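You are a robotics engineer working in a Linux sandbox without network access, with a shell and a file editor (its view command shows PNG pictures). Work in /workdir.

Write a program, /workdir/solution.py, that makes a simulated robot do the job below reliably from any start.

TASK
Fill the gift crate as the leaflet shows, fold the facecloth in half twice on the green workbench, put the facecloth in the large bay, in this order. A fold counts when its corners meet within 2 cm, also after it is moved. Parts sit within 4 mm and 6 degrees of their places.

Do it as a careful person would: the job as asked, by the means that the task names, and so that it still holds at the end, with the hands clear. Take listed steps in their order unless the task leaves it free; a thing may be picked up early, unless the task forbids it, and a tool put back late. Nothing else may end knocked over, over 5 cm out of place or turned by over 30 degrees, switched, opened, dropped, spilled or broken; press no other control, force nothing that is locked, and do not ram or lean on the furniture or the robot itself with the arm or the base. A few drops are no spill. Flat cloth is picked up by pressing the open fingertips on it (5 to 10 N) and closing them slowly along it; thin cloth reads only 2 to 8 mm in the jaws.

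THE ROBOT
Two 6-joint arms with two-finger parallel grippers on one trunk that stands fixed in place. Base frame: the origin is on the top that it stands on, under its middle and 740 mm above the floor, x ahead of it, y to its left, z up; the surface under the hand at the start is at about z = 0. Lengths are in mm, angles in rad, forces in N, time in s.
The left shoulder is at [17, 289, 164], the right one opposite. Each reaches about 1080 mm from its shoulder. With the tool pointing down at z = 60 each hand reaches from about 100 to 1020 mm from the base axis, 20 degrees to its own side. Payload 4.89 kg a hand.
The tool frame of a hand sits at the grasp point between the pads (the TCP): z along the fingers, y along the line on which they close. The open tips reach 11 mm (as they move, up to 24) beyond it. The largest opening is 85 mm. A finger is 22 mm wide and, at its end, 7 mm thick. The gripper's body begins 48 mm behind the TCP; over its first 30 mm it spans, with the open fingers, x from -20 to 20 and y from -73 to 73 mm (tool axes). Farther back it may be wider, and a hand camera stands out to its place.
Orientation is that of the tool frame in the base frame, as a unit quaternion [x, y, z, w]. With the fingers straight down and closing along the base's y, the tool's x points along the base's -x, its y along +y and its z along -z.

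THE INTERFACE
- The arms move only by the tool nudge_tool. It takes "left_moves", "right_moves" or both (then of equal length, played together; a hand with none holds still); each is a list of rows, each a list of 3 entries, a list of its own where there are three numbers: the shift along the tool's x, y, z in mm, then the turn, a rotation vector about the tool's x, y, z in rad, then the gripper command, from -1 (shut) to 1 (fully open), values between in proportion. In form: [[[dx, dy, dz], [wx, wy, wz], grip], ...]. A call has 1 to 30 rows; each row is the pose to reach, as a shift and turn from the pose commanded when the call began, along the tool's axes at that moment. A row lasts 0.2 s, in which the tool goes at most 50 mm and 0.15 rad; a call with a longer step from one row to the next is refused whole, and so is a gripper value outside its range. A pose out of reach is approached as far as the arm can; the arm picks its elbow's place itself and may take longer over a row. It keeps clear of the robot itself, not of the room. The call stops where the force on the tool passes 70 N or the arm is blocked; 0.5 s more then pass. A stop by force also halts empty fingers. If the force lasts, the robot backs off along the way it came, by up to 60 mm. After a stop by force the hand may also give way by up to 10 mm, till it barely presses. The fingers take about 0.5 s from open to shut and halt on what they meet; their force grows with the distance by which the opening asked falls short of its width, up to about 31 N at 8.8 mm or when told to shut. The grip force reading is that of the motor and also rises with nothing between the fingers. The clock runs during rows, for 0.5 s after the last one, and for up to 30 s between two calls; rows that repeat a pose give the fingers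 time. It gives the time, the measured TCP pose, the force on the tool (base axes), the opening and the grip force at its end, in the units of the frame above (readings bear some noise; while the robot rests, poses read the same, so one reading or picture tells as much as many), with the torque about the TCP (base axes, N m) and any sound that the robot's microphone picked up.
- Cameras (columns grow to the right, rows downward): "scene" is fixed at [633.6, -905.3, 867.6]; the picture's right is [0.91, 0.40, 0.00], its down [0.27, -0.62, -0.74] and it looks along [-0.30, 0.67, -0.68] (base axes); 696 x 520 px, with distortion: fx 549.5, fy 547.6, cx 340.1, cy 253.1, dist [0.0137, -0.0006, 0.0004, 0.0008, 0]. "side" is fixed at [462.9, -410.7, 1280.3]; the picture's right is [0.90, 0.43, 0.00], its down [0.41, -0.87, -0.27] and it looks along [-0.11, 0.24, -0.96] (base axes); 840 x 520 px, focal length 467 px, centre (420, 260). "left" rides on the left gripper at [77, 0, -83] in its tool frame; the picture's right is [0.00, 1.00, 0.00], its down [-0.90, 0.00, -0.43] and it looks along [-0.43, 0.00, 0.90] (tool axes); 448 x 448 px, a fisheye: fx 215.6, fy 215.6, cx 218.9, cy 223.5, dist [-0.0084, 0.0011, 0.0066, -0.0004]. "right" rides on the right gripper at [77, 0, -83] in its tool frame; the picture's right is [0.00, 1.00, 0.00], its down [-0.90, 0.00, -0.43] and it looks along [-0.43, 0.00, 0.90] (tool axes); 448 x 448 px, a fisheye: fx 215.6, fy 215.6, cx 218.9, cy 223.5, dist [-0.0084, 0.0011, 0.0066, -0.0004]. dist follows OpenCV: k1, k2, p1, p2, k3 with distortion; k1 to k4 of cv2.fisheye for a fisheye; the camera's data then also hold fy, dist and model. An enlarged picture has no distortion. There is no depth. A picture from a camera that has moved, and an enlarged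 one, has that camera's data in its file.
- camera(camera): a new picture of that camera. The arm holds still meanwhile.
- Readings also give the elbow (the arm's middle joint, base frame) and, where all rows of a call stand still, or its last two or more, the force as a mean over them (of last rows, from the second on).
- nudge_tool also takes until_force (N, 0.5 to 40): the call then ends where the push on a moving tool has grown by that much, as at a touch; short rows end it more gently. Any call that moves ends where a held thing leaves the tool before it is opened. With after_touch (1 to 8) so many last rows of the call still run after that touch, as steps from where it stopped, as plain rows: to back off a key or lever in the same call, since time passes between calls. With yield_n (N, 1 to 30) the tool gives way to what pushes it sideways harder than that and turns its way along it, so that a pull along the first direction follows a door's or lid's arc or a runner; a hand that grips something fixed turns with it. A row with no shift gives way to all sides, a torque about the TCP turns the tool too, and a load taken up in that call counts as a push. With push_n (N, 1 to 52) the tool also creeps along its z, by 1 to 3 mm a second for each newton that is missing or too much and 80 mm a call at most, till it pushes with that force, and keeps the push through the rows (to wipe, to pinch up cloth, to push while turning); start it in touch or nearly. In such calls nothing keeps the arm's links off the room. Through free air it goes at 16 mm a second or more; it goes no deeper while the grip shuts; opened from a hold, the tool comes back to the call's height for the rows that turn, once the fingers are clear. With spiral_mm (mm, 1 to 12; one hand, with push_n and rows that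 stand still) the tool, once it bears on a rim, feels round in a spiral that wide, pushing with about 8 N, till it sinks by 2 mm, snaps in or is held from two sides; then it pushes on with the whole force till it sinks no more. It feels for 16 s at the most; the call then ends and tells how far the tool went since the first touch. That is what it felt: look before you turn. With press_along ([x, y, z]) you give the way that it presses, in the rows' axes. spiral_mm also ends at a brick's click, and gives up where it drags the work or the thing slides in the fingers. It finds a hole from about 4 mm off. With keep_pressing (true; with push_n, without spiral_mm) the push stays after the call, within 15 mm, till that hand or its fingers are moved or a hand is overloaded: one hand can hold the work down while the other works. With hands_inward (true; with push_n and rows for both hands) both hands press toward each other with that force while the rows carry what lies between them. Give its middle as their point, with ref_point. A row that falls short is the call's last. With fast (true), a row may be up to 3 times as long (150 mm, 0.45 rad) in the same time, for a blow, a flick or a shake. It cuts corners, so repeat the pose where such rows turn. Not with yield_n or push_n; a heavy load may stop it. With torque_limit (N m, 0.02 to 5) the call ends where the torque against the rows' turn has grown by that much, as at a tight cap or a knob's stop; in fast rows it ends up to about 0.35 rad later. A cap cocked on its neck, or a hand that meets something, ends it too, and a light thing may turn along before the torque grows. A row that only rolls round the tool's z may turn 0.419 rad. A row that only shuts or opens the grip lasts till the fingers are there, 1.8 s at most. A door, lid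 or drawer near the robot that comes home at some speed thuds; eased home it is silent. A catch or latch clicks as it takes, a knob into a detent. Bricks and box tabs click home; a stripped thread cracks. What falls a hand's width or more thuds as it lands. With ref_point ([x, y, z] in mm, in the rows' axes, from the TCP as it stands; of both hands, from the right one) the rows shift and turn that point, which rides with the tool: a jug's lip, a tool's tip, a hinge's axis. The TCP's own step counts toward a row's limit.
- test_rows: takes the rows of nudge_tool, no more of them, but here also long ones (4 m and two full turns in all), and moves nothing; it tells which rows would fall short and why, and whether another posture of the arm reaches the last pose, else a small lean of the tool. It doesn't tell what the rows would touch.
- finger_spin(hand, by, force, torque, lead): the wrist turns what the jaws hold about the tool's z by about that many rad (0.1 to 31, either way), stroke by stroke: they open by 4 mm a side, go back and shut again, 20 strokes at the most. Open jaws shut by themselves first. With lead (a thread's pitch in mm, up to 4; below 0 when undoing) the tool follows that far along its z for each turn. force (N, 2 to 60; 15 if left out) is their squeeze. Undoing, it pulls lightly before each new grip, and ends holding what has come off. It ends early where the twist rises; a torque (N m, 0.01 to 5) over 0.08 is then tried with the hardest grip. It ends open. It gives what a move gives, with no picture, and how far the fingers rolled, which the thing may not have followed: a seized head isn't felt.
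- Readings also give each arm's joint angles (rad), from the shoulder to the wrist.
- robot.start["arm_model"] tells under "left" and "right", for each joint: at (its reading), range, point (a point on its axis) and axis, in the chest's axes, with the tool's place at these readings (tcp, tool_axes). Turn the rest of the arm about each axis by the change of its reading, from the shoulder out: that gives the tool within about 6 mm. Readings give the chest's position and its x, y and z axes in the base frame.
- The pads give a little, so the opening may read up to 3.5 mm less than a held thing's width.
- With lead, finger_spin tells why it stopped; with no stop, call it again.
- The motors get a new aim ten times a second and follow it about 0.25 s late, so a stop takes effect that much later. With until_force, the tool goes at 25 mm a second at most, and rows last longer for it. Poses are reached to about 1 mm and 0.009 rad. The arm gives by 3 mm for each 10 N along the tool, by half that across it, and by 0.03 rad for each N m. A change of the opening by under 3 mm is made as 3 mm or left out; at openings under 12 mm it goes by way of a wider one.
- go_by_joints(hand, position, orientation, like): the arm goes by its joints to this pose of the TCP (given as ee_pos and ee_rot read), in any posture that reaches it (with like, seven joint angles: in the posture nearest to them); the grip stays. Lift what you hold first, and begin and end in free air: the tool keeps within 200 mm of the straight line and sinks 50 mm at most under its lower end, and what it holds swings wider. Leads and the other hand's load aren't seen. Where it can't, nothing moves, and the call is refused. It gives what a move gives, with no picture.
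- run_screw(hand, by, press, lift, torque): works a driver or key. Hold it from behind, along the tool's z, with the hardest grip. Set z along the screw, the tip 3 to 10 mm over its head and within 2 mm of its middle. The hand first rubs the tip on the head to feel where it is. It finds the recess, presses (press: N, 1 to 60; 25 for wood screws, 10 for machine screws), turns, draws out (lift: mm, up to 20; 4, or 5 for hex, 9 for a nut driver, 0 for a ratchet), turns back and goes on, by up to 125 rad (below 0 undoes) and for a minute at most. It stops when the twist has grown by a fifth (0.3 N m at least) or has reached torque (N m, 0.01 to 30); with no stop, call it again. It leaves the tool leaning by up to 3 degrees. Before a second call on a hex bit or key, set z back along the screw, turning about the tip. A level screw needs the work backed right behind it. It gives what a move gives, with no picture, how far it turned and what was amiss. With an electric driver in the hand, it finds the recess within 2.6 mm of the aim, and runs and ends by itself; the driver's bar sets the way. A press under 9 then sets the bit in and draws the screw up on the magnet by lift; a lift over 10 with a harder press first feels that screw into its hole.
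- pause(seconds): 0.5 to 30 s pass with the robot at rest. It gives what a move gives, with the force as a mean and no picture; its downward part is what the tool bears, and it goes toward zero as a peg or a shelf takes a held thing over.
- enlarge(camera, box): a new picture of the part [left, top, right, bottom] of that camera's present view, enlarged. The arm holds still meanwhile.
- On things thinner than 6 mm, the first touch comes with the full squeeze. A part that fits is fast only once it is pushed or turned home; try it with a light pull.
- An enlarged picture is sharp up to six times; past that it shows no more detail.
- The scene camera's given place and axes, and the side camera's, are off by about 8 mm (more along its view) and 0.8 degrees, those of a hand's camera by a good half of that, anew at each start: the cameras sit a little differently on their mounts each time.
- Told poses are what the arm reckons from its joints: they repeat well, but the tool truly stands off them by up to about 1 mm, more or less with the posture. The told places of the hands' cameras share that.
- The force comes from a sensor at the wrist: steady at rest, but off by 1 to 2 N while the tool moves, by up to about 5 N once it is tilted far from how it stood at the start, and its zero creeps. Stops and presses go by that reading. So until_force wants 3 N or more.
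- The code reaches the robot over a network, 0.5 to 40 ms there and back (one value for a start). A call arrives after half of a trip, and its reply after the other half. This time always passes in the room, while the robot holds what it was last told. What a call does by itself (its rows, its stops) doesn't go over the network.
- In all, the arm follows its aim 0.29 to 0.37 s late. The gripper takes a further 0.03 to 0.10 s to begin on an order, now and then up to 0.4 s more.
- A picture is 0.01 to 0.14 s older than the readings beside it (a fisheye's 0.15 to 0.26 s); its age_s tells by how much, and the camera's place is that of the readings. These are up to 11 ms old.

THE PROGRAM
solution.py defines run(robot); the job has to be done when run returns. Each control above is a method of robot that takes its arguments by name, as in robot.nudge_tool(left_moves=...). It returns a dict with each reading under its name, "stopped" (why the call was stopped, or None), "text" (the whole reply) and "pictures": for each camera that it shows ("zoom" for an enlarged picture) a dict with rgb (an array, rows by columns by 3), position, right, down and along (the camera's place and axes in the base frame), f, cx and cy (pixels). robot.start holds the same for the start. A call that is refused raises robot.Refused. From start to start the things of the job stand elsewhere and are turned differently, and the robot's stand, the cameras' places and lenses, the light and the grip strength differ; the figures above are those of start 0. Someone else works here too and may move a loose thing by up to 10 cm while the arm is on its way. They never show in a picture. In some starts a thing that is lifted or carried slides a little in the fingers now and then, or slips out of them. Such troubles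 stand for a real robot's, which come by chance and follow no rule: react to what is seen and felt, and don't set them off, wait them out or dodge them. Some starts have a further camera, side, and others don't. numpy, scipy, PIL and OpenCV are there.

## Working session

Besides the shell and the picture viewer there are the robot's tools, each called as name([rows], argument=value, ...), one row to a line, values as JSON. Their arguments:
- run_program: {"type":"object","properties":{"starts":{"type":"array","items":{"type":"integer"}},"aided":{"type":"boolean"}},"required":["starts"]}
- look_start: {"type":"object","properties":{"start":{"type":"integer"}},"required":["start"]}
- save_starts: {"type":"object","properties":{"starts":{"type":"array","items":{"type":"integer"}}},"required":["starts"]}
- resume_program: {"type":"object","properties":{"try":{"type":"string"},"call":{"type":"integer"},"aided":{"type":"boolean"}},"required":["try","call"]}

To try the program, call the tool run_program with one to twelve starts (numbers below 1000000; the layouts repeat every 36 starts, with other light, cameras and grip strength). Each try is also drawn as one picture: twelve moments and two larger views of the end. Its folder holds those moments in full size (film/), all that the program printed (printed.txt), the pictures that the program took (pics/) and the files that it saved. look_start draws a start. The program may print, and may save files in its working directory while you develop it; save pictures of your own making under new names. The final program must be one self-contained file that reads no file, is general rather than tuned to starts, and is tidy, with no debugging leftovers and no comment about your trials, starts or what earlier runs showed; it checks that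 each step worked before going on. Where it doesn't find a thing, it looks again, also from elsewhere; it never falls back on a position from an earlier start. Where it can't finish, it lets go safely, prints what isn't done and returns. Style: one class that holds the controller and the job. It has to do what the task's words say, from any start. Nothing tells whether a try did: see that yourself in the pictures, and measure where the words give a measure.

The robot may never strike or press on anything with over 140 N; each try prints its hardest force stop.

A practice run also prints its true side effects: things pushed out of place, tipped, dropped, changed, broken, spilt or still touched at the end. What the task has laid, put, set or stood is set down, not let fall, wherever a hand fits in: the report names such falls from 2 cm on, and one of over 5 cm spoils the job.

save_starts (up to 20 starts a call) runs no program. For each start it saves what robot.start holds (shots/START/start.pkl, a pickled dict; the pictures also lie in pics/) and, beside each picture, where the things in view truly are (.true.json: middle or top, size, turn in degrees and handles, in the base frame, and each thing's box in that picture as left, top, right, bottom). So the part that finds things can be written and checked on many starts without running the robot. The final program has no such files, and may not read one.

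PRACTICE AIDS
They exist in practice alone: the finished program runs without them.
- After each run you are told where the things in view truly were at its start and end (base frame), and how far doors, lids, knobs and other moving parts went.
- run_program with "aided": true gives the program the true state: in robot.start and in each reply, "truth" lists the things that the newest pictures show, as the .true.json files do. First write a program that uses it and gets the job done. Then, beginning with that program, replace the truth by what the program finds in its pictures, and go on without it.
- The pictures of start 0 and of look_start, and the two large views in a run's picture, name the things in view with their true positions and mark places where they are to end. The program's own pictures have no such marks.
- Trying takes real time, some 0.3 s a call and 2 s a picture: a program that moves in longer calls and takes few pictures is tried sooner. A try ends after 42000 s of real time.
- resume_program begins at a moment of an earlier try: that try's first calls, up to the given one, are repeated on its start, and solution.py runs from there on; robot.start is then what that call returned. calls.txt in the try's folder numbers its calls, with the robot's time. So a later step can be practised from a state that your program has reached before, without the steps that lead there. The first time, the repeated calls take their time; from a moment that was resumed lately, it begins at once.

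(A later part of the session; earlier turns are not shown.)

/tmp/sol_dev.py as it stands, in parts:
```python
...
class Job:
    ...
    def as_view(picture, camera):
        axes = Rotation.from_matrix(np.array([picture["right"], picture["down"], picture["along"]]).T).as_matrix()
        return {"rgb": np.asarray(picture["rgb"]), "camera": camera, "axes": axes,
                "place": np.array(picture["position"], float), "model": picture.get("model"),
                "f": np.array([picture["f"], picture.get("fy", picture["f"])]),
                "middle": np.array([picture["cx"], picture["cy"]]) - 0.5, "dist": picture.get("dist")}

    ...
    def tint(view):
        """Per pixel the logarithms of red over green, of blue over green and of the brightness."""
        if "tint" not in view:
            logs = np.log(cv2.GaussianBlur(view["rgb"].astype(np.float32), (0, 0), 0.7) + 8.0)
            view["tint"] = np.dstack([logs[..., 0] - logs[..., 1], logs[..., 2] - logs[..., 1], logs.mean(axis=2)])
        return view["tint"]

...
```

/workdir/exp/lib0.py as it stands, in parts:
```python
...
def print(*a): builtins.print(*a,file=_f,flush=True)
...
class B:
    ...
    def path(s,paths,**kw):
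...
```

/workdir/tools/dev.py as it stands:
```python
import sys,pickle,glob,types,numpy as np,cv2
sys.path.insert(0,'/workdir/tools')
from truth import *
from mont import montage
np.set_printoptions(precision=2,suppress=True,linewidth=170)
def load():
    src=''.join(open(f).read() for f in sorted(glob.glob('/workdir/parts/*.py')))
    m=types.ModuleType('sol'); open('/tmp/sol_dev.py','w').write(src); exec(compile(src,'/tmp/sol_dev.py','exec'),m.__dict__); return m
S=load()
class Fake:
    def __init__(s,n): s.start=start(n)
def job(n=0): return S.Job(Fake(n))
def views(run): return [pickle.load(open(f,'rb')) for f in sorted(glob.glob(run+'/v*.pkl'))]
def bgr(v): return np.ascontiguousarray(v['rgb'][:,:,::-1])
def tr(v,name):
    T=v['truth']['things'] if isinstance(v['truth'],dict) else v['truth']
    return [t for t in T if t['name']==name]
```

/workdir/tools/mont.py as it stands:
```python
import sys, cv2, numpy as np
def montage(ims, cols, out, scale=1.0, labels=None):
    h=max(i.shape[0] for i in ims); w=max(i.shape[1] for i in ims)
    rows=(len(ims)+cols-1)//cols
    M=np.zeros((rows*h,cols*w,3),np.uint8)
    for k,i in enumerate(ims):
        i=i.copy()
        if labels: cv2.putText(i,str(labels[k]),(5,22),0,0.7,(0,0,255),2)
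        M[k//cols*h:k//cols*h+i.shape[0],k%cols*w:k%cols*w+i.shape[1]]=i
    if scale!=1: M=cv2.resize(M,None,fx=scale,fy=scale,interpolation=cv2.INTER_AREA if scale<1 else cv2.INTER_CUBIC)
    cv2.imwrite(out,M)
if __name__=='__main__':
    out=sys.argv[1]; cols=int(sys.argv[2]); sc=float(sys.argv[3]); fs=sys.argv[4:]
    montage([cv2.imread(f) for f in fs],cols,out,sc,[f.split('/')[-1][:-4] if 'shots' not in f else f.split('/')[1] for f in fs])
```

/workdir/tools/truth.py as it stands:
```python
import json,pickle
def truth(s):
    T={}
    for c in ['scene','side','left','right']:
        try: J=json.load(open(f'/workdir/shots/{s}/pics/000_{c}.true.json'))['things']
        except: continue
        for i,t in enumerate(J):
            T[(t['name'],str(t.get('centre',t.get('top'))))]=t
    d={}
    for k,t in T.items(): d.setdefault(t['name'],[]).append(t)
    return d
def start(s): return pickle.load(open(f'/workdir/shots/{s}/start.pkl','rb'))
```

run_program(starts=[0,5,6,9,11,12,20,29,32,34,35,13], aided=true)

```text
start 0: the program ran to its end; ended at 24 s after 17 calls; force stops 0; side effects: none; picture: runs/008_start0/film.png
truly, at the start (base frame, mm): pine gift crate middle [515.0, -50.0, 20.0], turned 90.0 degrees; long divider middle [558.0, -242.0, 26.0], turned -179.0 degrees; short divider middle [599.0, -290.0, 26.0], turned 90.0 degrees; short divider middle [533.0, -290.0, 26.0], turned 90.0 degrees; short divider middle [467.0, -290.0, 26.0], turned 90.0 degrees; short divider middle [401.0, -290.0, 26.0], turned 90.0 degrees; pink serum bottle middle [607.0, -397.0, 50.0], turned -24.0 degrees; teal toner flask middle [308.0, -471.0, 48.0], turned 42.0 degrees; orange sun lotion bottle middle [299.0, -379.0, 43.0],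 turned -149.0 degrees; purple night cream jar middle [397.0, -500.0, 21.0], turned -3.0 degrees; blue cleanser bottle middle [550.0, -360.0, 47.0], turned 180.0 degrees; facecloth middle [432.0, 234.0, 25.0], its own corners [[378.0, 186.0, 3.0], [482.0, 209.0, 3.0], [506.0, 363.0, 3.0], [335.0, 197.0, 4.0]], 29% lying open; green workbench top [300.0, 30.0, 0.0], turned 90.0 degrees; large bay top [542.0, -50.0, 5.0], turned 90.0 degrees; board of gift parts middle [500.0, -330.0, 8.0], turned 90.0 degrees; gift set leaflet middle [212.0, -105.0, 133.0], turned 80.0 degrees
truly, at the end (base frame, mm): pine gift crate middle [515.0, -50.0, 20.0], turned 90.0 degrees; long divider middle [558.0, -242.0, 26.0], turned -179.0 degrees; short divider middle [599.0, -290.0, 26.0], turned 90.0 degrees; short divider middle [533.0, -290.0, 26.0], turned 90.0 degrees; short divider middle [467.0, -290.0, 26.0], turned 90.0 degrees; short divider middle [401.0, -290.0, 26.0], turned 90.0 degrees; pink serum bottle middle [607.0, -397.0, 50.0], turned -24.0 degrees; teal toner flask middle [308.0, -471.0, 48.0], turned 42.0 degrees; orange sun lotion bottle middle [299.0, -379.0, 43.0], turned -149.0 degrees; purple night cream jar middle [397.0, -500.0, 21.0], turned -3.0 degrees; blue cleanser bottle middle [550.0, -360.0, 47.0], turned 180.0 degrees; facecloth middle [432.0, 234.0, 25.0], its own corners [[378.0, 186.0, 3.0], [482.0, 209.0, 3.0], [506.0, 363.0, 3.0], [335.0, 197.0, 4.0]], 29% lying open; green workbench top [300.0, 30.0, 0.0], turned 90.0 degrees; large bay top [542.0, -50.0, 5.0], turned 90.0 degrees; gift set leaflet middle [212.0, -105.0, 133.0], turned 80.0 degrees; board of gift parts middle [500.0, -330.0, 8.0], turned 90.0 degrees

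start 5: the program crashed; ended at 2 s after 3 calls; force stops 0; side effects: none; picture: runs/008_start5/film.png
truly, at the start (base frame, mm): pine gift crate middle [563.0, 11.0, 20.0], turned 85.0 degrees; long divider middle [573.0, -150.0, 6.0], turned -180.0 degrees; short divider middle [649.0, -240.0, 26.0], turned 90.0 degrees; short divider middle [583.0, -240.0, 26.0], turned 90.0 degrees; short divider middle [517.0, -240.0, 26.0], turned 90.0 degrees; short divider middle [451.0, -240.0, 26.0], turned 90.0 degrees; pink serum bottle middle [522.0, -456.0, 19.0], turned 2.0 degrees; teal toner flask middle [378.0, -285.0, 48.0], turned 164.0 degrees; orange sun lotion bottle middle [691.0, -449.0, 43.0], turned -2.0 degrees; purple night cream jar middle [352.0, -376.0, 28.0], turned -89.0 degrees; blue cleanser bottle middle [600.0, -310.0, 47.0], turned 180.0 degrees; facecloth middle [534.0, 371.0, 26.0], its own corners [[511.0, 305.0, 3.0], [582.0, 380.0, 3.0], [539.0, 527.0, 3.0], [499.0, 303.0, 3.0]], 28% lying open; green workbench top [350.0, 80.0, 0.0], turned 90.0 degrees; large bay top [589.0, 9.0, 5.0], turned 85.0 degrees; board of gift parts middle [550.0, -280.0, 8.0], turned 90.0 degrees
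truly, at the end (base frame, mm): pine gift crate middle [563.0, 11.0, 20.0], turned 85.0 degrees; long divider middle [573.0, -150.0, 6.0], turned -180.0 degrees; short divider middle [649.0, -240.0, 26.0], turned 90.0 degrees; short divider middle [583.0, -240.0, 26.0], turned 90.0 degrees; short divider middle [517.0, -240.0, 26.0], turned 90.0 degrees; short divider middle [451.0, -240.0, 26.0], turned 90.0 degrees; pink serum bottle middle [522.0, -456.0, 19.0], turned 2.0 degrees; teal toner flask middle [378.0, -285.0, 48.0], turned 164.0 degrees; orange sun lotion bottle middle [691.0, -449.0, 43.0], turned -2.0 degrees; purple night cream jar middle [352.0, -376.0, 28.0], turned -89.0 degrees; blue cleanser bottle middle [600.0, -310.0, 47.0], turned 180.0 degrees; facecloth middle [534.0, 371.0, 26.0], its own corners [[511.0, 305.0, 3.0], [582.0, 380.0, 3.0], [539.0, 527.0, 3.0], [499.0, 303.0, 3.0]], 28% lying open; green workbench top [350.0, 80.0, 0.0], turned 90.0 degrees; large bay top [589.0, 9.0, 5.0], turned 85.0 degrees; board of gift parts middle [550.0, -280.0, 8.0], turned 90.0 degrees
Traceback (most recent call last):
  File "solution.py", line 471, in run
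    L = s.get('leaflet')[0]; a = np.radians(L['yaw']); w = s.heading(a); f = s.heading(a - np.pi / 2); c = np.array(L['centre']) * [1, 1, 0]
        ~~~~~~~~~~~~~~~~^^^
IndexError: list index out of range

start 6: the program crashed; ended at 9 s after 4 calls; force stops 0; side effects: none; picture: runs/008_start6/film.png
truly, at the start (base frame, mm): pine gift crate middle [504.0, -104.0, 20.0], turned 86.0 degrees; long divider middle [500.0, -283.0, 26.0], turned 180.0 degrees; short divider middle [599.0, -340.0, 26.0], turned 90.0 degrees; short divider middle [533.0, -340.0, 26.0], turned 90.0 degrees; short divider middle [467.0, -340.0, 26.0], turned 90.0 degrees; short divider middle [401.0, -340.0, 26.0], turned 90.0 degrees; pink serum bottle middle [668.0, -370.0, 42.0], turned 120.0 degrees; teal toner flask middle [322.0, -400.0, 48.0], turned 125.0 degrees; orange sun lotion bottle middle [521.0, -542.0, 43.0], turned 10.0 degrees; purple night cream jar middle [624.0, -566.0, 28.0], turned 119.0 degrees; blue cleanser bottle middle [550.0, -410.0, 47.0], turned 180.0 degrees; facecloth middle [480.0, 242.0, 26.0], its own corners [[452.0, 177.0, 3.0], [529.0, 251.0, 3.0], [489.0, 391.0, 3.0], [441.0, 177.0, 3.0]], 27% lying open; green workbench top [300.0, -20.0, 0.0], turned 90.0 degrees; large bay top [531.0, -106.0, 5.0], turned 86.0 degrees
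truly, at the end (base frame, mm): pine gift crate middle [504.0, -104.0, 20.0], turned 86.0 degrees; long divider middle [500.0, -283.0, 26.0], turned 180.0 degrees; short divider middle [599.0, -340.0, 26.0], turned 90.0 degrees; short divider middle [533.0, -340.0, 26.0], turned 90.0 degrees; short divider middle [467.0, -340.0, 26.0], turned 90.0 degrees; short divider middle [401.0, -340.0, 26.0], turned 90.0 degrees; pink serum bottle middle [668.0, -370.0, 42.0], turned 120.0 degrees; teal toner flask middle [322.0, -400.0, 48.0], turned 125.0 degrees; orange sun lotion bottle middle [521.0, -542.0, 43.0], turned 10.0 degrees; purple night cream jar middle [624.0, -566.0, 28.0], turned 119.0 degrees; blue cleanser bottle middle [550.0, -410.0, 47.0], turned 180.0 degrees; facecloth middle [480.0, 242.0, 26.0], its own corners [[452.0, 177.0, 3.0], [529.0, 251.0, 3.0], [489.0, 391.0, 3.0], [441.0, 177.0, 3.0]], 27% lying open; green workbench top [300.0, -20.0, 0.0], turned 90.0 degrees; large bay top [531.0, -106.0, 5.0], turned 86.0 degrees; board of gift parts middle [500.0, -380.0, 8.0], turned 90.0 degrees
Traceback (most recent call last):
  File "solution.py", line 471, in run
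    L = s.get('leaflet')[0]; a = np.radians(L['yaw']); w = s.heading(a); f = s.heading(a - np.pi / 2); c = np.array(L['centre']) * [1, 1, 0]
        ~~~~~~~~~~~~~~~~^^^
IndexError: list index out of range

start 9: the program ran to its end; ended at 67 s after 50 calls; force stops 0; side effects: none; picture: runs/008_start9/film.png
truly, at the start (base frame, mm): pine gift crate middle [501.0, 2.0, 20.0], turned 93.0 degrees; long divider middle [485.0, -146.0, 13.0], turned 3.0 degrees; short divider middle [601.0, -235.0, 26.0], turned 91.0 degrees; short divider middle [535.0, -235.0, 26.0], turned 91.0 degrees; short divider middle [469.0, -236.0, 26.0], turned 91.0 degrees; short divider middle [403.0, -236.0, 26.0], turned 91.0 degrees; pink serum bottle middle [399.0, -454.0, 42.0], turned -111.0 degrees; teal toner flask middle [269.0, -316.0, 48.0], turned -173.0 degrees; orange sun lotion bottle middle [520.0, -465.0, 43.0], turned 135.0 degrees; purple night cream jar middle [630.0, -435.0, 28.0], turned 115.0 degrees; blue cleanser bottle middle [553.0, -305.0, 47.0], turned -179.0 degrees; facecloth middle [430.0, 373.0, 23.0], its own corners [[376.0, 327.0, 3.0], [478.0, 349.0, 3.0], [503.0, 503.0, 3.0], [316.0, 351.0, 3.0]], 32% lying open; green workbench top [300.0, 80.0, 0.0], turned 90.0 degrees; large bay top [528.0, 4.0, 5.0], turned 93.0 degrees; board of gift parts middle [502.0, -275.0, 8.0], turned 91.0 degrees; gift set leaflet middle [198.0, -50.0, 133.0], turned 93.0 degrees
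truly, at the end (base frame, mm): pine gift crate middle [501.0, 2.0, 20.0], turned 93.0 degrees; long divider middle [485.0, -146.0, 13.0], turned 3.0 degrees; short divider middle [601.0, -235.0, 26.0], turned 91.0 degrees; short divider middle [535.0, -235.0, 26.0], turned 91.0 degrees; short divider middle [469.0, -236.0, 26.0], turned 91.0 degrees; short divider middle [403.0, -236.0, 26.0], turned 91.0 degrees; pink serum bottle middle [399.0, -454.0, 42.0], turned -111.0 degrees; teal toner flask middle [269.0, -316.0, 48.0], turned -173.0 degrees; orange sun lotion bottle middle [520.0, -465.0, 43.0], turned 135.0 degrees; purple night cream jar middle [630.0, -435.0, 28.0], turned 115.0 degrees; blue cleanser bottle middle [553.0, -305.0, 47.0], turned -179.0 degrees; facecloth middle [430.0, 373.0, 23.0], its own corners [[376.0, 327.0, 3.0], [478.0, 349.0, 3.0], [503.0, 503.0, 3.0], [316.0, 351.0, 3.0]], 32% lying open; green workbench top [300.0, 80.0, 0.0], turned 90.0 degrees; large bay top [528.0, 4.0, 5.0], turned 93.0 degrees; gift set leaflet middle [198.0, -50.0, 133.0], turned 93.0 degrees

start 11: the program ran to its end; ended at 52 s after 36 calls; force stops 0; side effects: none; picture: runs/008_start11/film.png
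truly, at the start (base frame, mm): pine gift crate middle [510.0, -93.0, 20.0], turned 95.0 degrees; long divider middle [500.0, -283.0, 26.0], turned 180.0 degrees; short divider middle [599.0, -340.0, 26.0], turned 90.0 degrees; short divider middle [533.0, -340.0, 26.0], turned 90.0 degrees; short divider middle [467.0, -340.0, 26.0], turned 90.0 degrees; short divider middle [401.0, -340.0, 26.0], turned 90.0 degrees; pink serum bottle middle [658.0, -358.0, 42.0], turned -135.0 degrees; teal toner flask middle [465.0, -574.0, 20.0], turned 0.0 degrees; orange sun lotion bottle middle [287.0, -401.0, 20.0], turned -86.0 degrees; purple night cream jar middle [374.0, -485.0, 36.0], turned 116.0 degrees; blue cleanser bottle middle [550.0, -410.0, 47.0], turned -180.0 degrees; facecloth middle [451.0, 310.0, 26.0], its own corners [[427.0, 243.0, 3.0], [502.0, 316.0, 3.0], [451.0, 466.0, 3.0], [414.0, 241.0, 3.0]], 28% lying open; green workbench top [300.0, -20.0, 0.0], turned 90.0 degrees; large bay top [537.0, -91.0, 5.0], turned 95.0 degrees; board of gift parts middle [500.0, -380.0, 8.0], turned 90.0 degrees; gift set leaflet middle [188.0, -118.0, 133.0], turned 96.0 degrees
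truly, at the end (base frame, mm): pine gift crate middle [510.0, -93.0, 20.0], turned 95.0 degrees; long divider middle [500.0, -283.0, 26.0], turned 180.0 degrees; short divider middle [599.0, -340.0, 26.0], turned 90.0 degrees; short divider middle [533.0, -340.0, 26.0], turned 90.0 degrees; short divider middle [467.0, -340.0, 26.0], turned 90.0 degrees; short divider middle [401.0, -340.0, 26.0], turned 90.0 degrees; pink serum bottle middle [658.0, -358.0, 42.0], turned -135.0 degrees; teal toner flask middle [465.0, -574.0, 20.0], turned 0.0 degrees; orange sun lotion bottle middle [287.0, -401.0, 20.0], turned -86.0 degrees; purple night cream jar middle [374.0, -485.0, 36.0], turned 116.0 degrees; blue cleanser bottle middle [550.0, -410.0, 47.0], turned -180.0 degrees; facecloth middle [451.0, 310.0, 26.0], its own corners [[427.0, 243.0, 3.0], [502.0, 316.0, 3.0], [451.0, 466.0, 3.0], [414.0, 241.0, 3.0]], 28% lying open; green workbench top [300.0, -20.0, 0.0], turned 90.0 degrees; large bay top [537.0, -91.0, 5.0], turned 95.0 degrees; gift set leaflet middle [188.0, -118.0, 133.0], turned 96.0 degrees

start 12: the program ran to its end; ended at 51 s after 35 calls; force stops 0; side effects: none; picture: runs/008_start12/film.png
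truly, at the start (base frame, mm): pine gift crate middle [494.0, -37.0, 20.0], turned 90.0 degrees; long divider middle [666.0, -150.0, 18.0], turned 87.0 degrees; short divider middle [599.0, -290.0, 26.0], turned 90.0 degrees; short divider middle [533.0, -290.0, 26.0], turned 90.0 degrees; short divider middle [467.0, -290.0, 26.0], turned 90.0 degrees; short divider middle [401.0, -290.0, 26.0], turned 90.0 degrees; pink serum bottle middle [271.0, -334.0, 42.0], turned -158.0 degrees; teal toner flask middle [483.0, -362.0, 56.0], turned -149.0 degrees; orange sun lotion bottle middle [497.0, -503.0, 43.0], turned 52.0 degrees; purple night cream jar middle [222.0, -421.0, 28.0], turned -55.0 degrees; blue cleanser bottle middle [550.0, -360.0, 47.0], turned -180.0 degrees; facecloth middle [453.0, 342.0, 25.0], its own corners [[407.0, 288.0, 3.0], [499.0, 324.0, 3.0], [508.0, 479.0, 3.0], [377.0, 290.0, 3.0]], 28% lying open; green workbench top [300.0, 30.0, 0.0], turned 90.0 degrees; large bay top [521.0, -37.0, 5.0], turned 90.0 degrees; board of gift parts middle [500.0, -330.0, 8.0], turned 90.0 degrees; gift set leaflet middle [197.0, -71.0, 133.0], turned 88.0 degrees
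truly, at the end (base frame, mm): pine gift crate middle [494.0, -37.0, 20.0], turned 90.0 degrees; long divider middle [666.0, -150.0, 18.0], turned 87.0 degrees; short divider middle [599.0, -290.0, 26.0], turned 90.0 degrees; short divider middle [533.0, -290.0, 26.0], turned 90.0 degrees; short divider middle [467.0, -290.0, 26.0], turned 90.0 degrees; short divider middle [401.0, -290.0, 26.0], turned 90.0 degrees; pink serum bottle middle [271.0, -334.0, 42.0], turned -158.0 degrees; teal toner flask middle [483.0, -362.0, 56.0], turned -149.0 degrees; orange sun lotion bottle middle [497.0, -503.0, 43.0], turned 52.0 degrees; purple night cream jar middle [222.0, -421.0, 28.0], turned -55.0 degrees; blue cleanser bottle middle [550.0, -360.0, 47.0], turned -180.0 degrees; facecloth middle [453.0, 342.0, 25.0], its own corners [[407.0, 288.0, 3.0], [499.0, 324.0, 3.0], [508.0, 479.0, 3.0], [377.0, 290.0, 3.0]], 28% lying open; green workbench top [300.0, 30.0, 0.0], turned 90.0 degrees; large bay top [521.0, -37.0, 5.0], turned 90.0 degrees; gift set leaflet middle [197.0, -71.0, 133.0], turned 88.0 degrees

start 20: the program crashed; ended at 2 s after 3 calls; force stops 0; side effects: none; picture: runs/008_start20/film.png
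truly, at the start (base frame, mm): pine gift crate middle [507.0, -56.0, 20.0], turned 91.0 degrees; long divider middle [500.0, -233.0, 26.0], turned 180.0 degrees; short divider middle [599.0, -290.0, 26.0], turned 90.0 degrees; short divider middle [533.0, -290.0, 26.0], turned 90.0 degrees; short divider middle [467.0, -290.0, 26.0], turned 90.0 degrees; short divider middle [401.0, -290.0, 26.0], turned 90.0 degrees; pink serum bottle middle [697.0, -359.0, 19.0], turned 92.0 degrees; teal toner flask middle [236.0, -476.0, 48.0], turned 33.0 degrees; orange sun lotion bottle middle [566.0, -494.0, 43.0], turned 138.0 degrees; purple night cream jar middle [434.0, -431.0, 36.0], turned 44.0 degrees; blue cleanser bottle middle [550.0, -360.0, 47.0], turned -180.0 degrees; facecloth middle [453.0, 341.0, 26.0], its own corners [[423.0, 279.0, 3.0], [501.0, 338.0, 3.0], [479.0, 498.0, 3.0], [408.0, 271.0, 3.0]], 28% lying open; green workbench top [300.0, 30.0, 0.0], turned 90.0 degrees; large bay top [534.0, -55.0, 5.0], turned 91.0 degrees; board of gift parts middle [500.0, -330.0, 8.0], turned 90.0 degrees
truly, at the end (base frame, mm): pine gift crate middle [507.0, -56.0, 20.0], turned 91.0 degrees; long divider middle [500.0, -233.0, 26.0], turned 180.0 degrees; short divider middle [599.0, -290.0, 26.0], turned 90.0 degrees; short divider middle [533.0, -290.0, 26.0], turned 90.0 degrees; short divider middle [467.0, -290.0, 26.0], turned 90.0 degrees; short divider middle [401.0, -290.0, 26.0], turned 90.0 degrees; pink serum bottle middle [697.0, -359.0, 19.0], turned 92.0 degrees; teal toner flask middle [236.0, -476.0, 48.0], turned 33.0 degrees; orange sun lotion bottle middle [566.0, -494.0, 43.0], turned 138.0 degrees; purple night cream jar middle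 [434.0, -431.0, 36.0], turned 44.0 degrees; blue cleanser bottle middle [550.0, -360.0, 47.0], turned -180.0 degrees; facecloth middle [453.0, 341.0, 26.0], its own corners [[423.0, 279.0, 3.0], [501.0, 338.0, 3.0], [479.0, 498.0, 3.0], [408.0, 271.0, 3.0]], 28% lying open; green workbench top [300.0, 30.0, 0.0], turned 90.0 degrees; large bay top [534.0, -55.0, 5.0], turned 91.0 degrees; board of gift parts middle [500.0, -330.0, 8.0], turned 90.0 degrees
Traceback (most recent call last):
  File "solution.py", line 471, in run
    L = s.get('leaflet')[0]; a = np.radians(L['yaw']); w = s.heading(a); f = s.heading(a - np.pi / 2); c = np.array(L['centre']) * [1, 1, 0]
        ~~~~~~~~~~~~~~~~^^^
IndexError: list index out of range

start 29: the program ran to its end; ended at 67 s after 49 calls; force stops 0; side effects: none; picture: runs/008_start29/film.png
truly, at the start (base frame, mm): pine gift crate middle [556.0, -88.0, 20.0], turned 84.0 degrees; long divider middle [550.0, -283.0, 26.0], turned 180.0 degrees; short divider middle [649.0, -340.0, 26.0], turned 90.0 degrees; short divider middle [583.0, -340.0, 26.0], turned 90.0 degrees; short divider middle [517.0, -340.0, 26.0], turned 90.0 degrees; short divider middle [451.0, -340.0, 26.0], turned 90.0 degrees; pink serum bottle middle [374.0, -519.0, 42.0], turned -11.0 degrees; teal toner flask middle [589.0, -569.0, 20.0], turned 4.0 degrees; orange sun lotion bottle middle [653.0, -568.0, 43.0], turned 71.0 degrees; purple night cream jar middle [395.0, -373.0, 32.0], turned 30.0 degrees; blue cleanser bottle middle [600.0, -410.0, 47.0], turned -180.0 degrees; facecloth middle [565.0, 250.0, 25.0], its own corners [[554.0, 180.0, 3.0], [614.0, 262.0, 3.0], [563.0, 403.0, 3.0], [536.0, 177.0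, 3.0]], 29% lying open; green workbench top [350.0, -20.0, 0.0], turned 90.0 degrees; large bay top [583.0, -91.0, 5.0], turned 84.0 degrees; board of gift parts middle [550.0, -380.0, 8.0], turned 90.0 degrees; gift set leaflet middle [221.0, -127.0, 133.0], turned 96.0 degrees
truly, at the end (base frame, mm): pine gift crate middle [556.0, -88.0, 20.0], turned 84.0 degrees; long divider middle [550.0, -283.0, 26.0], turned 180.0 degrees; short divider middle [649.0, -340.0, 26.0], turned 90.0 degrees; short divider middle [583.0, -340.0, 26.0], turned 90.0 degrees; short divider middle [517.0, -340.0, 26.0], turned 90.0 degrees; short divider middle [451.0, -340.0, 26.0], turned 90.0 degrees; pink serum bottle middle [374.0, -519.0, 42.0], turned -11.0 degrees; teal toner flask middle [589.0, -569.0, 20.0], turned 4.0 degrees; orange sun lotion bottle middle [653.0, -568.0, 43.0], turned 71.0 degrees; purple night cream jar middle [395.0, -373.0, 32.0], turned 30.0 degrees; blue cleanser bottle middle [600.0, -410.0, 47.0], turned -180.0 degrees; facecloth middle [565.0, 250.0, 25.0], its own corners [[554.0, 180.0, 3.0], [614.0, 262.0, 3.0], [563.0, 403.0, 3.0], [536.0, 177.0, 3.0]], 29% lying open; green workbench top [350.0, -20.0, 0.0], turned 90.0 degrees; large bay top [583.0, -91.0, 5.0], turned 84.0 degrees; gift set leaflet middle [221.0, -127.0, 133.0], turned 96.0 degrees

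start 32: the program crashed; ended at 2 s after 3 calls; force stops 0; side effects: none; picture: runs/008_start32/film.png
truly, at the start (base frame, mm): pine gift crate middle [565.0, 8.0, 20.0], turned 95.0 degrees; long divider middle [550.0, -183.0, 26.0], turned 180.0 degrees; short divider middle [649.0, -240.0, 26.0], turned 90.0 degrees; short divider middle [583.0, -240.0, 26.0], turned 90.0 degrees; short divider middle [517.0, -240.0, 26.0], turned 90.0 degrees; short divider middle [451.0, -240.0, 26.0], turned 90.0 degrees; pink serum bottle middle [499.0, -464.0, 19.0], turned 179.0 degrees; teal toner flask middle [676.0, -434.0, 48.0], turned -166.0 degrees; orange sun lotion bottle middle [340.0, -335.0, 43.0], turned 168.0 degrees; purple night cream jar middle [739.0, -304.0, 20.0], turned 93.0 degrees; blue cleanser bottle middle [600.0, -310.0, 47.0], turned 180.0 degrees; facecloth middle [448.0, 390.0, 24.0], its own corners [[407.0, 331.0, 4.0], [502.0, 377.0, 3.0], [505.0, 529.0, 3.0], [351.0, 337.0, 4.0]], 31% lying open; green workbench top [350.0, 80.0, 0.0], turned 90.0 degrees; large bay top [592.0, 10.0, 5.0], turned 95.0 degrees; board of gift parts middle [550.0, -280.0, 8.0], turned 90.0 degrees
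truly, at the end (base frame, mm): pine gift crate middle [565.0, 8.0, 20.0], turned 95.0 degrees; long divider middle [550.0, -183.0, 26.0], turned 180.0 degrees; short divider middle [649.0, -240.0, 26.0], turned 90.0 degrees; short divider middle [583.0, -240.0, 26.0], turned 90.0 degrees; short divider middle [517.0, -240.0, 26.0], turned 90.0 degrees; short divider middle [451.0, -240.0, 26.0], turned 90.0 degrees; pink serum bottle middle [499.0, -464.0, 19.0], turned 179.0 degrees; teal toner flask middle [676.0, -434.0, 48.0], turned -166.0 degrees; orange sun lotion bottle middle [340.0, -335.0, 43.0], turned 168.0 degrees; purple night cream jar middle [739.0, -304.0, 20.0], turned 93.0 degrees; blue cleanser bottle middle [600.0, -310.0, 47.0], turned 180.0 degrees; facecloth middle [448.0, 390.0, 24.0], its own corners [[407.0, 331.0, 4.0], [502.0, 377.0, 3.0], [505.0, 529.0, 3.0], [351.0, 337.0, 4.0]], 31% lying open; green workbench top [350.0, 80.0, 0.0], turned 90.0 degrees; large bay top [592.0, 10.0, 5.0], turned 95.0 degrees; board of gift parts middle [550.0, -280.0, 8.0], turned 90.0 degrees
Traceback (most recent call last):
  File "solution.py", line 471, in run
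    L = s.get('leaflet')[0]; a = np.radians(L['yaw']); w = s.heading(a); f = s.heading(a - np.pi / 2); c = np.array(L['centre']) * [1, 1, 0]
        ~~~~~~~~~~~~~~~~^^^
IndexError: list index out of range

start 34: the program ran to its end; ended at 76 s after 57 calls; force stops 0; side effects: none; picture: runs/008_start34/film.png
truly, at the start (base frame, mm): pine gift crate middle [550.0, -16.0, 20.0], turned 87.0 degrees; long divider middle [382.0, -323.0, 24.0], turned -170.0 degrees; short divider middle [649.0, -240.0, 26.0], turned 90.0 degrees; short divider middle [583.0, -240.0, 26.0], turned 90.0 degrees; short divider middle [517.0, -240.0, 26.0], turned 90.0 degrees; short divider middle [451.0, -240.0, 26.0], turned 90.0 degrees; pink serum bottle middle [721.0, -322.0, 42.0], turned -143.0 degrees; teal toner flask middle [517.0, -472.0, 48.0], turned 5.0 degrees; orange sun lotion bottle middle [613.0, -467.0, 43.0], turned 119.0 degrees; purple night cream jar middle [332.0, -408.0, 28.0], turned 102.0 degrees; blue cleanser bottle middle [600.0, -310.0, 47.0], turned 180.0 degrees; facecloth middle [533.0, 369.0, 25.0], its own corners [[518.0, 298.0, 3.0], [581.0, 379.0, 3.0], [532.0, 520.0, 3.0], [511.0, 301.0, 3.0]], 29% lying open; green workbench top [350.0, 80.0, 0.0], turned 90.0 degrees; large bay top [577.0, -17.0, 5.0], turned 87.0 degrees; board of gift parts middle [550.0, -280.0, 8.0], turned 90.0 degrees; gift set leaflet middle [247.0, -46.0, 133.0], turned 91.0 degrees
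truly, at the end (base frame, mm): pine gift crate middle [550.0, -16.0, 20.0], turned 87.0 degrees; long divider middle [382.0, -323.0, 24.0], turned -170.0 degrees; short divider middle [649.0, -240.0, 26.0], turned 90.0 degrees; short divider middle [583.0, -240.0, 26.0], turned 90.0 degrees; short divider middle [517.0, -240.0, 26.0], turned 90.0 degrees; short divider middle [451.0, -240.0, 26.0], turned 90.0 degrees; pink serum bottle middle [721.0, -322.0, 42.0], turned -143.0 degrees; teal toner flask middle [517.0, -472.0, 48.0], turned 5.0 degrees; orange sun lotion bottle middle [613.0, -467.0, 43.0], turned 119.0 degrees; purple night cream jar middle [332.0, -408.0, 28.0], turned 102.0 degrees; blue cleanser bottle middle [600.0, -310.0, 47.0], turned 180.0 degrees; facecloth middle [533.0, 369.0, 25.0], its own corners [[518.0, 298.0, 3.0], [581.0, 379.0, 3.0], [532.0, 520.0, 3.0], [511.0, 301.0, 3.0]], 29% lying open; green workbench top [350.0, 80.0, 0.0], turned 90.0 degrees; large bay top [577.0, -17.0, 5.0], turned 87.0 degrees; gift set leaflet middle [247.0, -46.0, 133.0], turned 91.0 degrees

start 35: the program ran to its end; ended at 71 s after 55 calls; force stops 0; side effects: none; picture: runs/008_start35/film.png
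truly, at the start (base frame, mm): pine gift crate middle [540.0, -4.0, 20.0], turned 90.0 degrees; long divider middle [407.0, -308.0, 26.0], turned 179.0 degrees; short divider middle [649.0, -240.0, 26.0], turned 90.0 degrees; short divider middle [583.0, -240.0, 26.0], turned 90.0 degrees; short divider middle [517.0, -240.0, 26.0], turned 90.0 degrees; short divider middle [451.0, -240.0, 26.0], turned 90.0 degrees; pink serum bottle middle [338.0, -426.0, 42.0], turned 21.0 degrees; teal toner flask middle [536.0, -412.0, 48.0], turned 172.0 degrees; orange sun lotion bottle middle [368.0, -212.0, 20.0], turned 79.0 degrees; purple night cream jar middle [616.0, -449.0, 28.0], turned -125.0 degrees; blue cleanser bottle middle [600.0, -310.0, 47.0], turned 180.0 degrees; facecloth middle [577.0, 358.0, 24.0], its own corners [[524.0, 307.0, 3.0], [627.0, 333.0, 3.0], [649.0, 490.0, 3.0], [471.0, 324.0, 5.0]], 31% lying open; green workbench top [350.0, 80.0, 0.0], turned 90.0 degrees; large bay top [567.0, -4.0, 5.0], turned 90.0 degrees; board of gift parts middle [550.0, -280.0, 8.0], turned 90.0 degrees; gift set leaflet middle [212.0, -55.0, 133.0], turned 95.0 degrees
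truly, at the end (base frame, mm): pine gift crate middle [540.0, -4.0, 20.0], turned 90.0 degrees; long divider middle [407.0, -308.0, 26.0], turned 179.0 degrees; short divider middle [649.0, -240.0, 26.0], turned 90.0 degrees; short divider middle [583.0, -240.0, 26.0], turned 90.0 degrees; short divider middle [517.0, -240.0, 26.0], turned 90.0 degrees; short divider middle [451.0, -240.0, 26.0], turned 90.0 degrees; pink serum bottle middle [338.0, -426.0, 42.0], turned 21.0 degrees; teal toner flask middle [536.0, -412.0, 48.0], turned 172.0 degrees; orange sun lotion bottle middle [368.0, -212.0, 20.0], turned 79.0 degrees; purple night cream jar middle [616.0, -449.0, 28.0], turned -125.0 degrees; blue cleanser bottle middle [600.0, -310.0, 47.0], turned 180.0 degrees; facecloth middle [577.0, 358.0, 24.0], its own corners [[524.0, 307.0, 3.0], [627.0, 333.0, 3.0], [649.0, 490.0, 3.0], [471.0, 324.0, 5.0]], 31% lying open; green workbench top [350.0, 80.0, 0.0], turned 90.0 degrees; large bay top [567.0, -4.0, 5.0], turned 90.0 degrees; gift set leaflet middle [212.0, -55.0, 133.0], turned 95.0 degrees

start 13: the program crashed; ended at 2 s after 3 calls; force stops 0; side effects: none; picture: runs/008_start13/film.png
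truly, at the start (base frame, mm): pine gift crate middle [569.0, 7.0, 20.0], turned 86.0 degrees; long divider middle [712.0, -335.0, 18.0], turned 97.0 degrees; short divider middle [649.0, -240.0, 26.0], turned 90.0 degrees; short divider middle [583.0, -240.0, 26.0], turned 90.0 degrees; short divider middle [517.0, -240.0, 26.0], turned 90.0 degrees; short divider middle [451.0, -240.0, 26.0], turned 90.0 degrees; pink serum bottle middle [358.0, -455.0, 42.0], turned -145.0 degrees; teal toner flask middle [390.0, -267.0, 48.0], turned -16.0 degrees; orange sun lotion bottle middle [353.0, -385.0, 43.0], turned -86.0 degrees; purple night cream jar middle [533.0, -386.0, 36.0], turned 26.0 degrees; blue cleanser bottle middle [600.0, -310.0, 47.0], turned -180.0 degrees; facecloth middle [558.0, 339.0, 23.0], its own corners [[534.0, 273.0, 3.0], [615.0, 329.0, 3.0], [590.0, 486.0, 3.0], [476.0, 270.0, 4.0]], 30% lying open; green workbench top [350.0, 80.0, 0.0], turned 90.0 degrees; large bay top [596.0, 5.0, 5.0], turned 86.0 degrees; board of gift parts middle [550.0, -280.0, 8.0], turned 90.0 degrees
truly, at the end (base frame, mm): pine gift crate middle [569.0, 7.0, 20.0], turned 86.0 degrees; long divider middle [712.0, -335.0, 18.0], turned 97.0 degrees; short divider middle [649.0, -240.0, 26.0], turned 90.0 degrees; short divider middle [583.0, -240.0, 26.0], turned 90.0 degrees; short divider middle [517.0, -240.0, 26.0], turned 90.0 degrees; short divider middle [451.0, -240.0, 26.0], turned 90.0 degrees; pink serum bottle middle [358.0, -455.0, 42.0], turned -145.0 degrees; teal toner flask middle [390.0, -267.0, 48.0], turned -16.0 degrees; orange sun lotion bottle middle [353.0, -385.0, 43.0], turned -86.0 degrees; purple night cream jar middle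 [533.0, -386.0, 36.0], turned 26.0 degrees; blue cleanser bottle middle [600.0, -310.0, 47.0], turned -180.0 degrees; facecloth middle [558.0, 339.0, 23.0], its own corners [[534.0, 273.0, 3.0], [615.0, 329.0, 3.0], [590.0, 486.0, 3.0], [476.0, 270.0, 4.0]], 30% lying open; green workbench top [350.0, 80.0, 0.0], turned 90.0 degrees; large bay top [596.0, 5.0, 5.0], turned 86.0 degrees; board of gift parts middle [550.0, -280.0, 8.0], turned 90.0 degrees
Traceback (most recent call last):
  File "solution.py", line 471, in run
    L = s.get('leaflet')[0]; a = np.radians(L['yaw']); w = s.heading(a); f = s.heading(a - np.pi / 2); c = np.array(L['centre']) * [1, 1, 0]
        ~~~~~~~~~~~~~~~~^^^
IndexError: list index out of range
```

```bash
cd /workdir && cut -c1-400 runs/008_start6/log.txt | head -8; for s in 0 11 12 29; do echo == $s; cut -c1-150 runs/008_start$s/log.txt | tail -n +3 | cut -c1-60| tr '\n' ';'; done; cd tools && python3 - <<'EOF'
from dev import *
V=views('/workdir/runs/008_start34')
montage([bgr(v) for v in V],7,'/workdir/view/a.png',0.6,[v['tag'][:10] for v in V])
EOF
```

```text
left [0.3, 0.4, 0.0, 1.33, 1.74, 1.57, 0.3] [0.3, 0.4, 0.0, 1.33, 1.73, 1.57, 0.3]
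right [2.91, -1.56, 0.0, 1.93, 0.37, 1.57, 2.91] [-1.5, -0.79, 0.0, 2.18, 1.39, 1.57, -1.49]
time_s: 6.5
left_ee_pos: [643.7, 98.8, 249.2]
left_ee_rot: [0.0, 1.0, 0.0, 0.0]
left_force: [0.1, -0.4, 0.5]
left_torque: [0.05, 0.02, 0.01]
left_finger_gap: 85.2
== 0
skip leaflet [438.98, -175.07, 344.11, -0.04, 0.3, -3.02];skip parts_fish [399.31, -451.0, 401.96, 0.0, 0.2, 0.0];skip parts_fish [639.31, -351.0, 401.96, 0.0, 0.2, 0.0];skip long divider [635.61, -241.65, 211.7, 0.0, 0.0, 0.02];skip short divider [598.0, -367.6, 161.7, 0.0, 0.0, -1.57];skip short divider [532.0, -367.6, 161.7, 0.0, 0.0, -1.57];skip short divider [466.0, -367.6, 161.7, 0.0, 0.0, -1.57];skip short divider [400.0, -367.6, 161.7, 0.0, 0.0, -1.57];skip pink serum bottle [684.6, -398.0, 185.7, 0.0, 0.0, 0.0];skip orange sun lotion bottle [376.6, -380.0, 178.7, 0.0, 0.;skip blue cleanser bottle [627.6, -361.0, 182.7, 0.0, 0.0, 0;skip teal toner flask [385.6, -472.0, 183.7, 0.0, 0.0, 0.0];skip purple night cream jar [474.6, -501.0, 156.7, 0.0, 0.0,;skip crate [519.38, -76.02, 196.53, -0.2, -0.22, 2.4];skip crate [534.37, -33.98, 328.37, -0.1, 0.03, 1.3];skip crate [526.43, -60.77, 170.34, 0.13, 0.43, -0.3];skip slot [396.06, 3.0, 125.7, 0.0, 0.0, 1.57];skip slot [444.06, -95.4, 125.7, 0.0, 0.0, 1.57];skip slot [396.06, 101.4, 125.7, 0.0, 0.0, 1.57];skip slot [444.06, 150.6, 125.7, 0.0, 0.0, 1.57];== 11
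skip parts_fish [398.87, -499.5, 402.36, 0.0, 0.2, 0.0];skip parts_fish [638.87, -399.5, 402.36, 0.0, 0.2, 0.0];skip short divider [599.5, -417.1, 162.0, 0.0, 0.0, -1.57];skip short divider [533.5, -417.1, 162.0, 0.0, 0.0, -1.57];skip short divider [467.5, -417.1, 162.0, 0.0, 0.0, -1.57];skip short divider [401.5, -417.1, 162.0, 0.0, 0.0, -1.57];skip pink serum bottle [735.1, -357.5, 178.0, 0.0, 0.0, 0.0];skip orange sun lotion bottle [364.1, -400.5, 156.0, 0.0, 0.;skip blue cleanser bottle [627.1, -409.5, 183.0, 0.0, 0.0, 0;skip teal toner flask [542.1, -573.5, 156.0, 0.0, 0.0, 0.0];skip purple night cream jar [451.1, -484.5, 172.0, 0.0, 0.0,;== 12
skip parts_fish [397.58, -450.0, 402.52, 0.0, 0.2, 0.0];skip parts_fish [637.58, -350.0, 402.52, 0.0, 0.2, 0.0];skip short divider [599.0, -365.8, 161.9, 0.0, 0.0, -1.57];skip short divider [533.0, -365.8, 161.9, 0.0, 0.0, -1.57];skip short divider [467.0, -365.8, 161.9, 0.0, 0.0, -1.57];skip short divider [401.0, -365.8, 161.9, 0.0, 0.0, -1.57];skip pink serum bottle [346.8, -334.0, 177.9, 0.0, 0.0, 0.0];skip orange sun lotion bottle [572.8, -503.0, 178.9, 0.0, 0.;skip blue cleanser bottle [625.8, -360.0, 182.9, 0.0, 0.0, 0;skip teal toner flask [558.8, -362.0, 191.9, 0.0, 0.0, 0.0];skip purple night cream jar [297.8, -421.0, 163.9, 0.0, 0.0,;== 29
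skip parts_fish [399.48, -500.54, 402.18, 0.0, 0.2, 0.0];skip pink serum bottle [451.73, -519.54, 177.94, 0.0, 0.0, 0;skip orange sun lotion bottle [730.73, -568.54, 178.94, 0.0,;skip teal toner flask [666.73, -569.54, 155.94, 0.0, 0.0, 0.;
```

View /workdir/view/a.png

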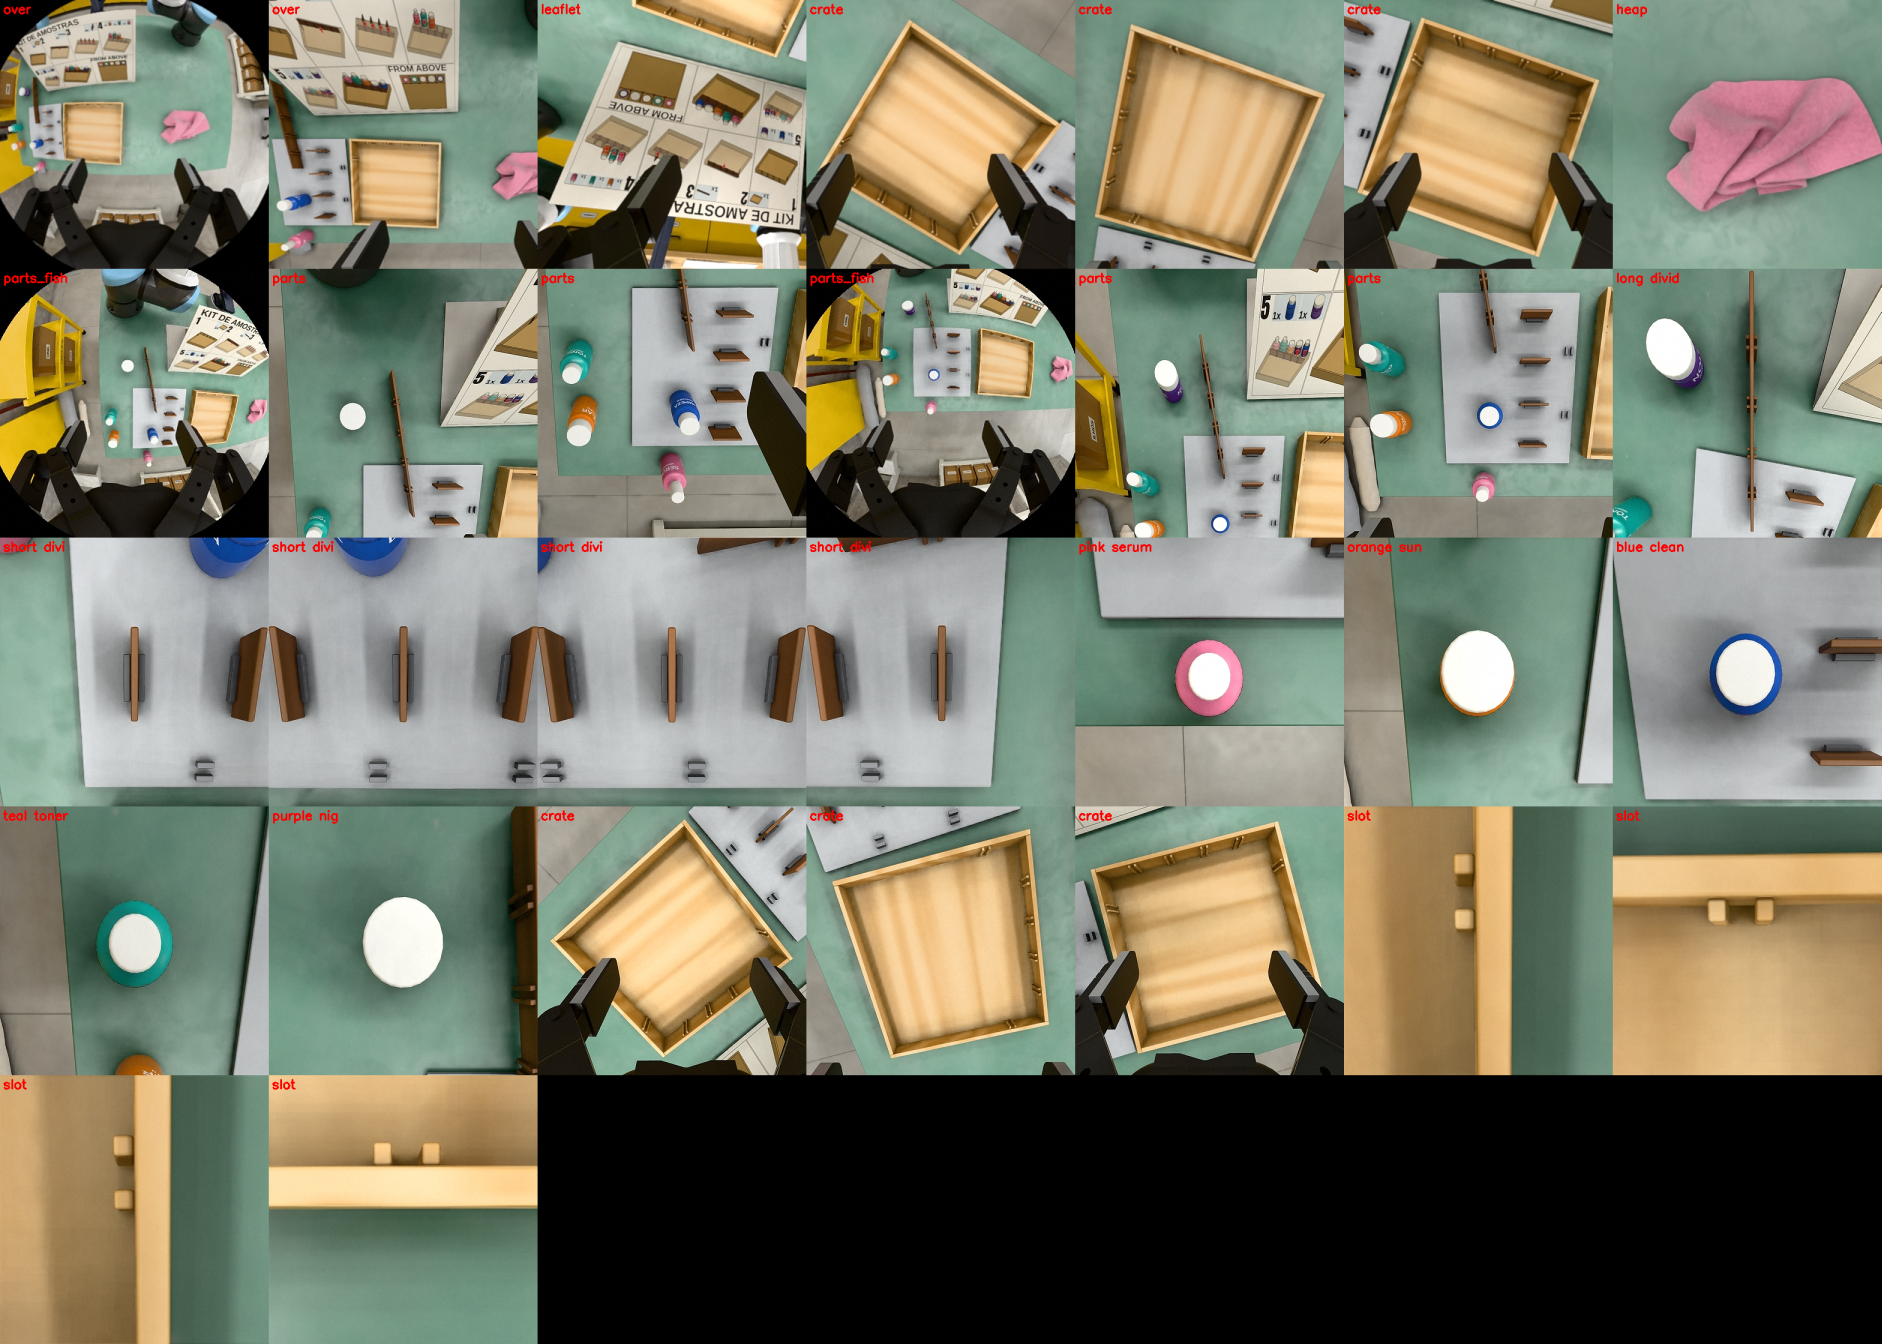

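```bash
cd /workdir/tools && cat > colours.py <<'EOF'
from dev import *
j=job(0)
def bench(v,j):
    t=j.tint(v); m=(t[...,0]<-0.1)&(t[...,0]>-0.65)&(t[...,1]<0.12)&(t[...,1]>-0.45)&(t[...,2]>3.8)
    return np.median(t[m],axis=0), m.mean()
for s in (0,9,11,12,29,34,35):
    V=views(f'/workdir/runs/008_start{s}')
    for h in ('left','right'):
        B=[bench(v,j) for v in V if v['camera']==h]
        B=np.array([b[0] for b in B if b[1]>0.1])
        if len(B): print(s,h,len(B),B.mean(0),B.std(0))
# start pictures
B=np.array([bench(j.as_view(start(s)['pictures'][h],h),j)[0] for s in range(40) for h in ('left','right')]); print(B.mean(0),B.std(0),B.min(0),B.max(0))
EOF
python3 colours.py; python3 - <<'EOF'
import sys; sys.path.insert(0,'/workdir/tools')
from dev import *
ims=[]
for s in (9,29,35,11,12):
    V=views(f'/workdir/runs/008_start{s}')
    ims+=[bgr(v) for v in V if v['tag'] in('parts','long divider')][-5:][:5]
    ims+=[np.zeros((448,448,3),np.uint8)]*(-len(ims)%5)
montage(ims,5,'/workdir/view/a.png',0.65)
EOF
```

```text
0 left 6 [-0.22 -0.14  5.06] [0.01 0.01 0.08]
0 right 4 [-0.29 -0.12  4.82] [0.01 0.   0.06]
9 left 7 [-0.16 -0.14  4.86] [0.01 0.01 0.05]
9 right 15 [-0.22 -0.16  4.53] [0.02 0.04 0.22]
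11 left 7 [-0.2  -0.17  4.86] [0.01 0.01 0.05]
11 right 12 [-0.27 -0.18  4.61] [0.05 0.04 0.26]
12 left 7 [-0.15 -0.19  4.81] [0.02 0.01 0.1 ]
12 right 12 [-0.22 -0.18  4.72] [0.01 0.03 0.15]
29 left 7 [-0.22 -0.08  4.8 ] [0.01 0.01 0.09]
29 right 16 [-0.33  0.01  4.75] [0.03 0.01 0.18]
34 left 7 [-0.21 -0.12  5.  ] [0.01 0.01 0.05]
34 right 20 [-0.24 -0.13  4.87] [0.02 0.02 0.16]
35 left 7 [-0.3  -0.11  4.74] [0.01 0.01 0.06]
35 right 19 [-0.3  -0.12  4.65] [0.05 0.02 0.21]
[-0.23 -0.14  4.98] [0.04 0.04 0.15] [-0.33 -0.23  4.62] [-0.13  0.01  5.31]
numpy/_core/fromnumeric.py:3860: RuntimeWarning: Mean of empty slice.
  return _methods._mean(a, axis=axis, dtype=dtype,
numpy/_core/_methods.py:136: RuntimeWarning: invalid value encountered in divide
  ret = um.true_divide(
```

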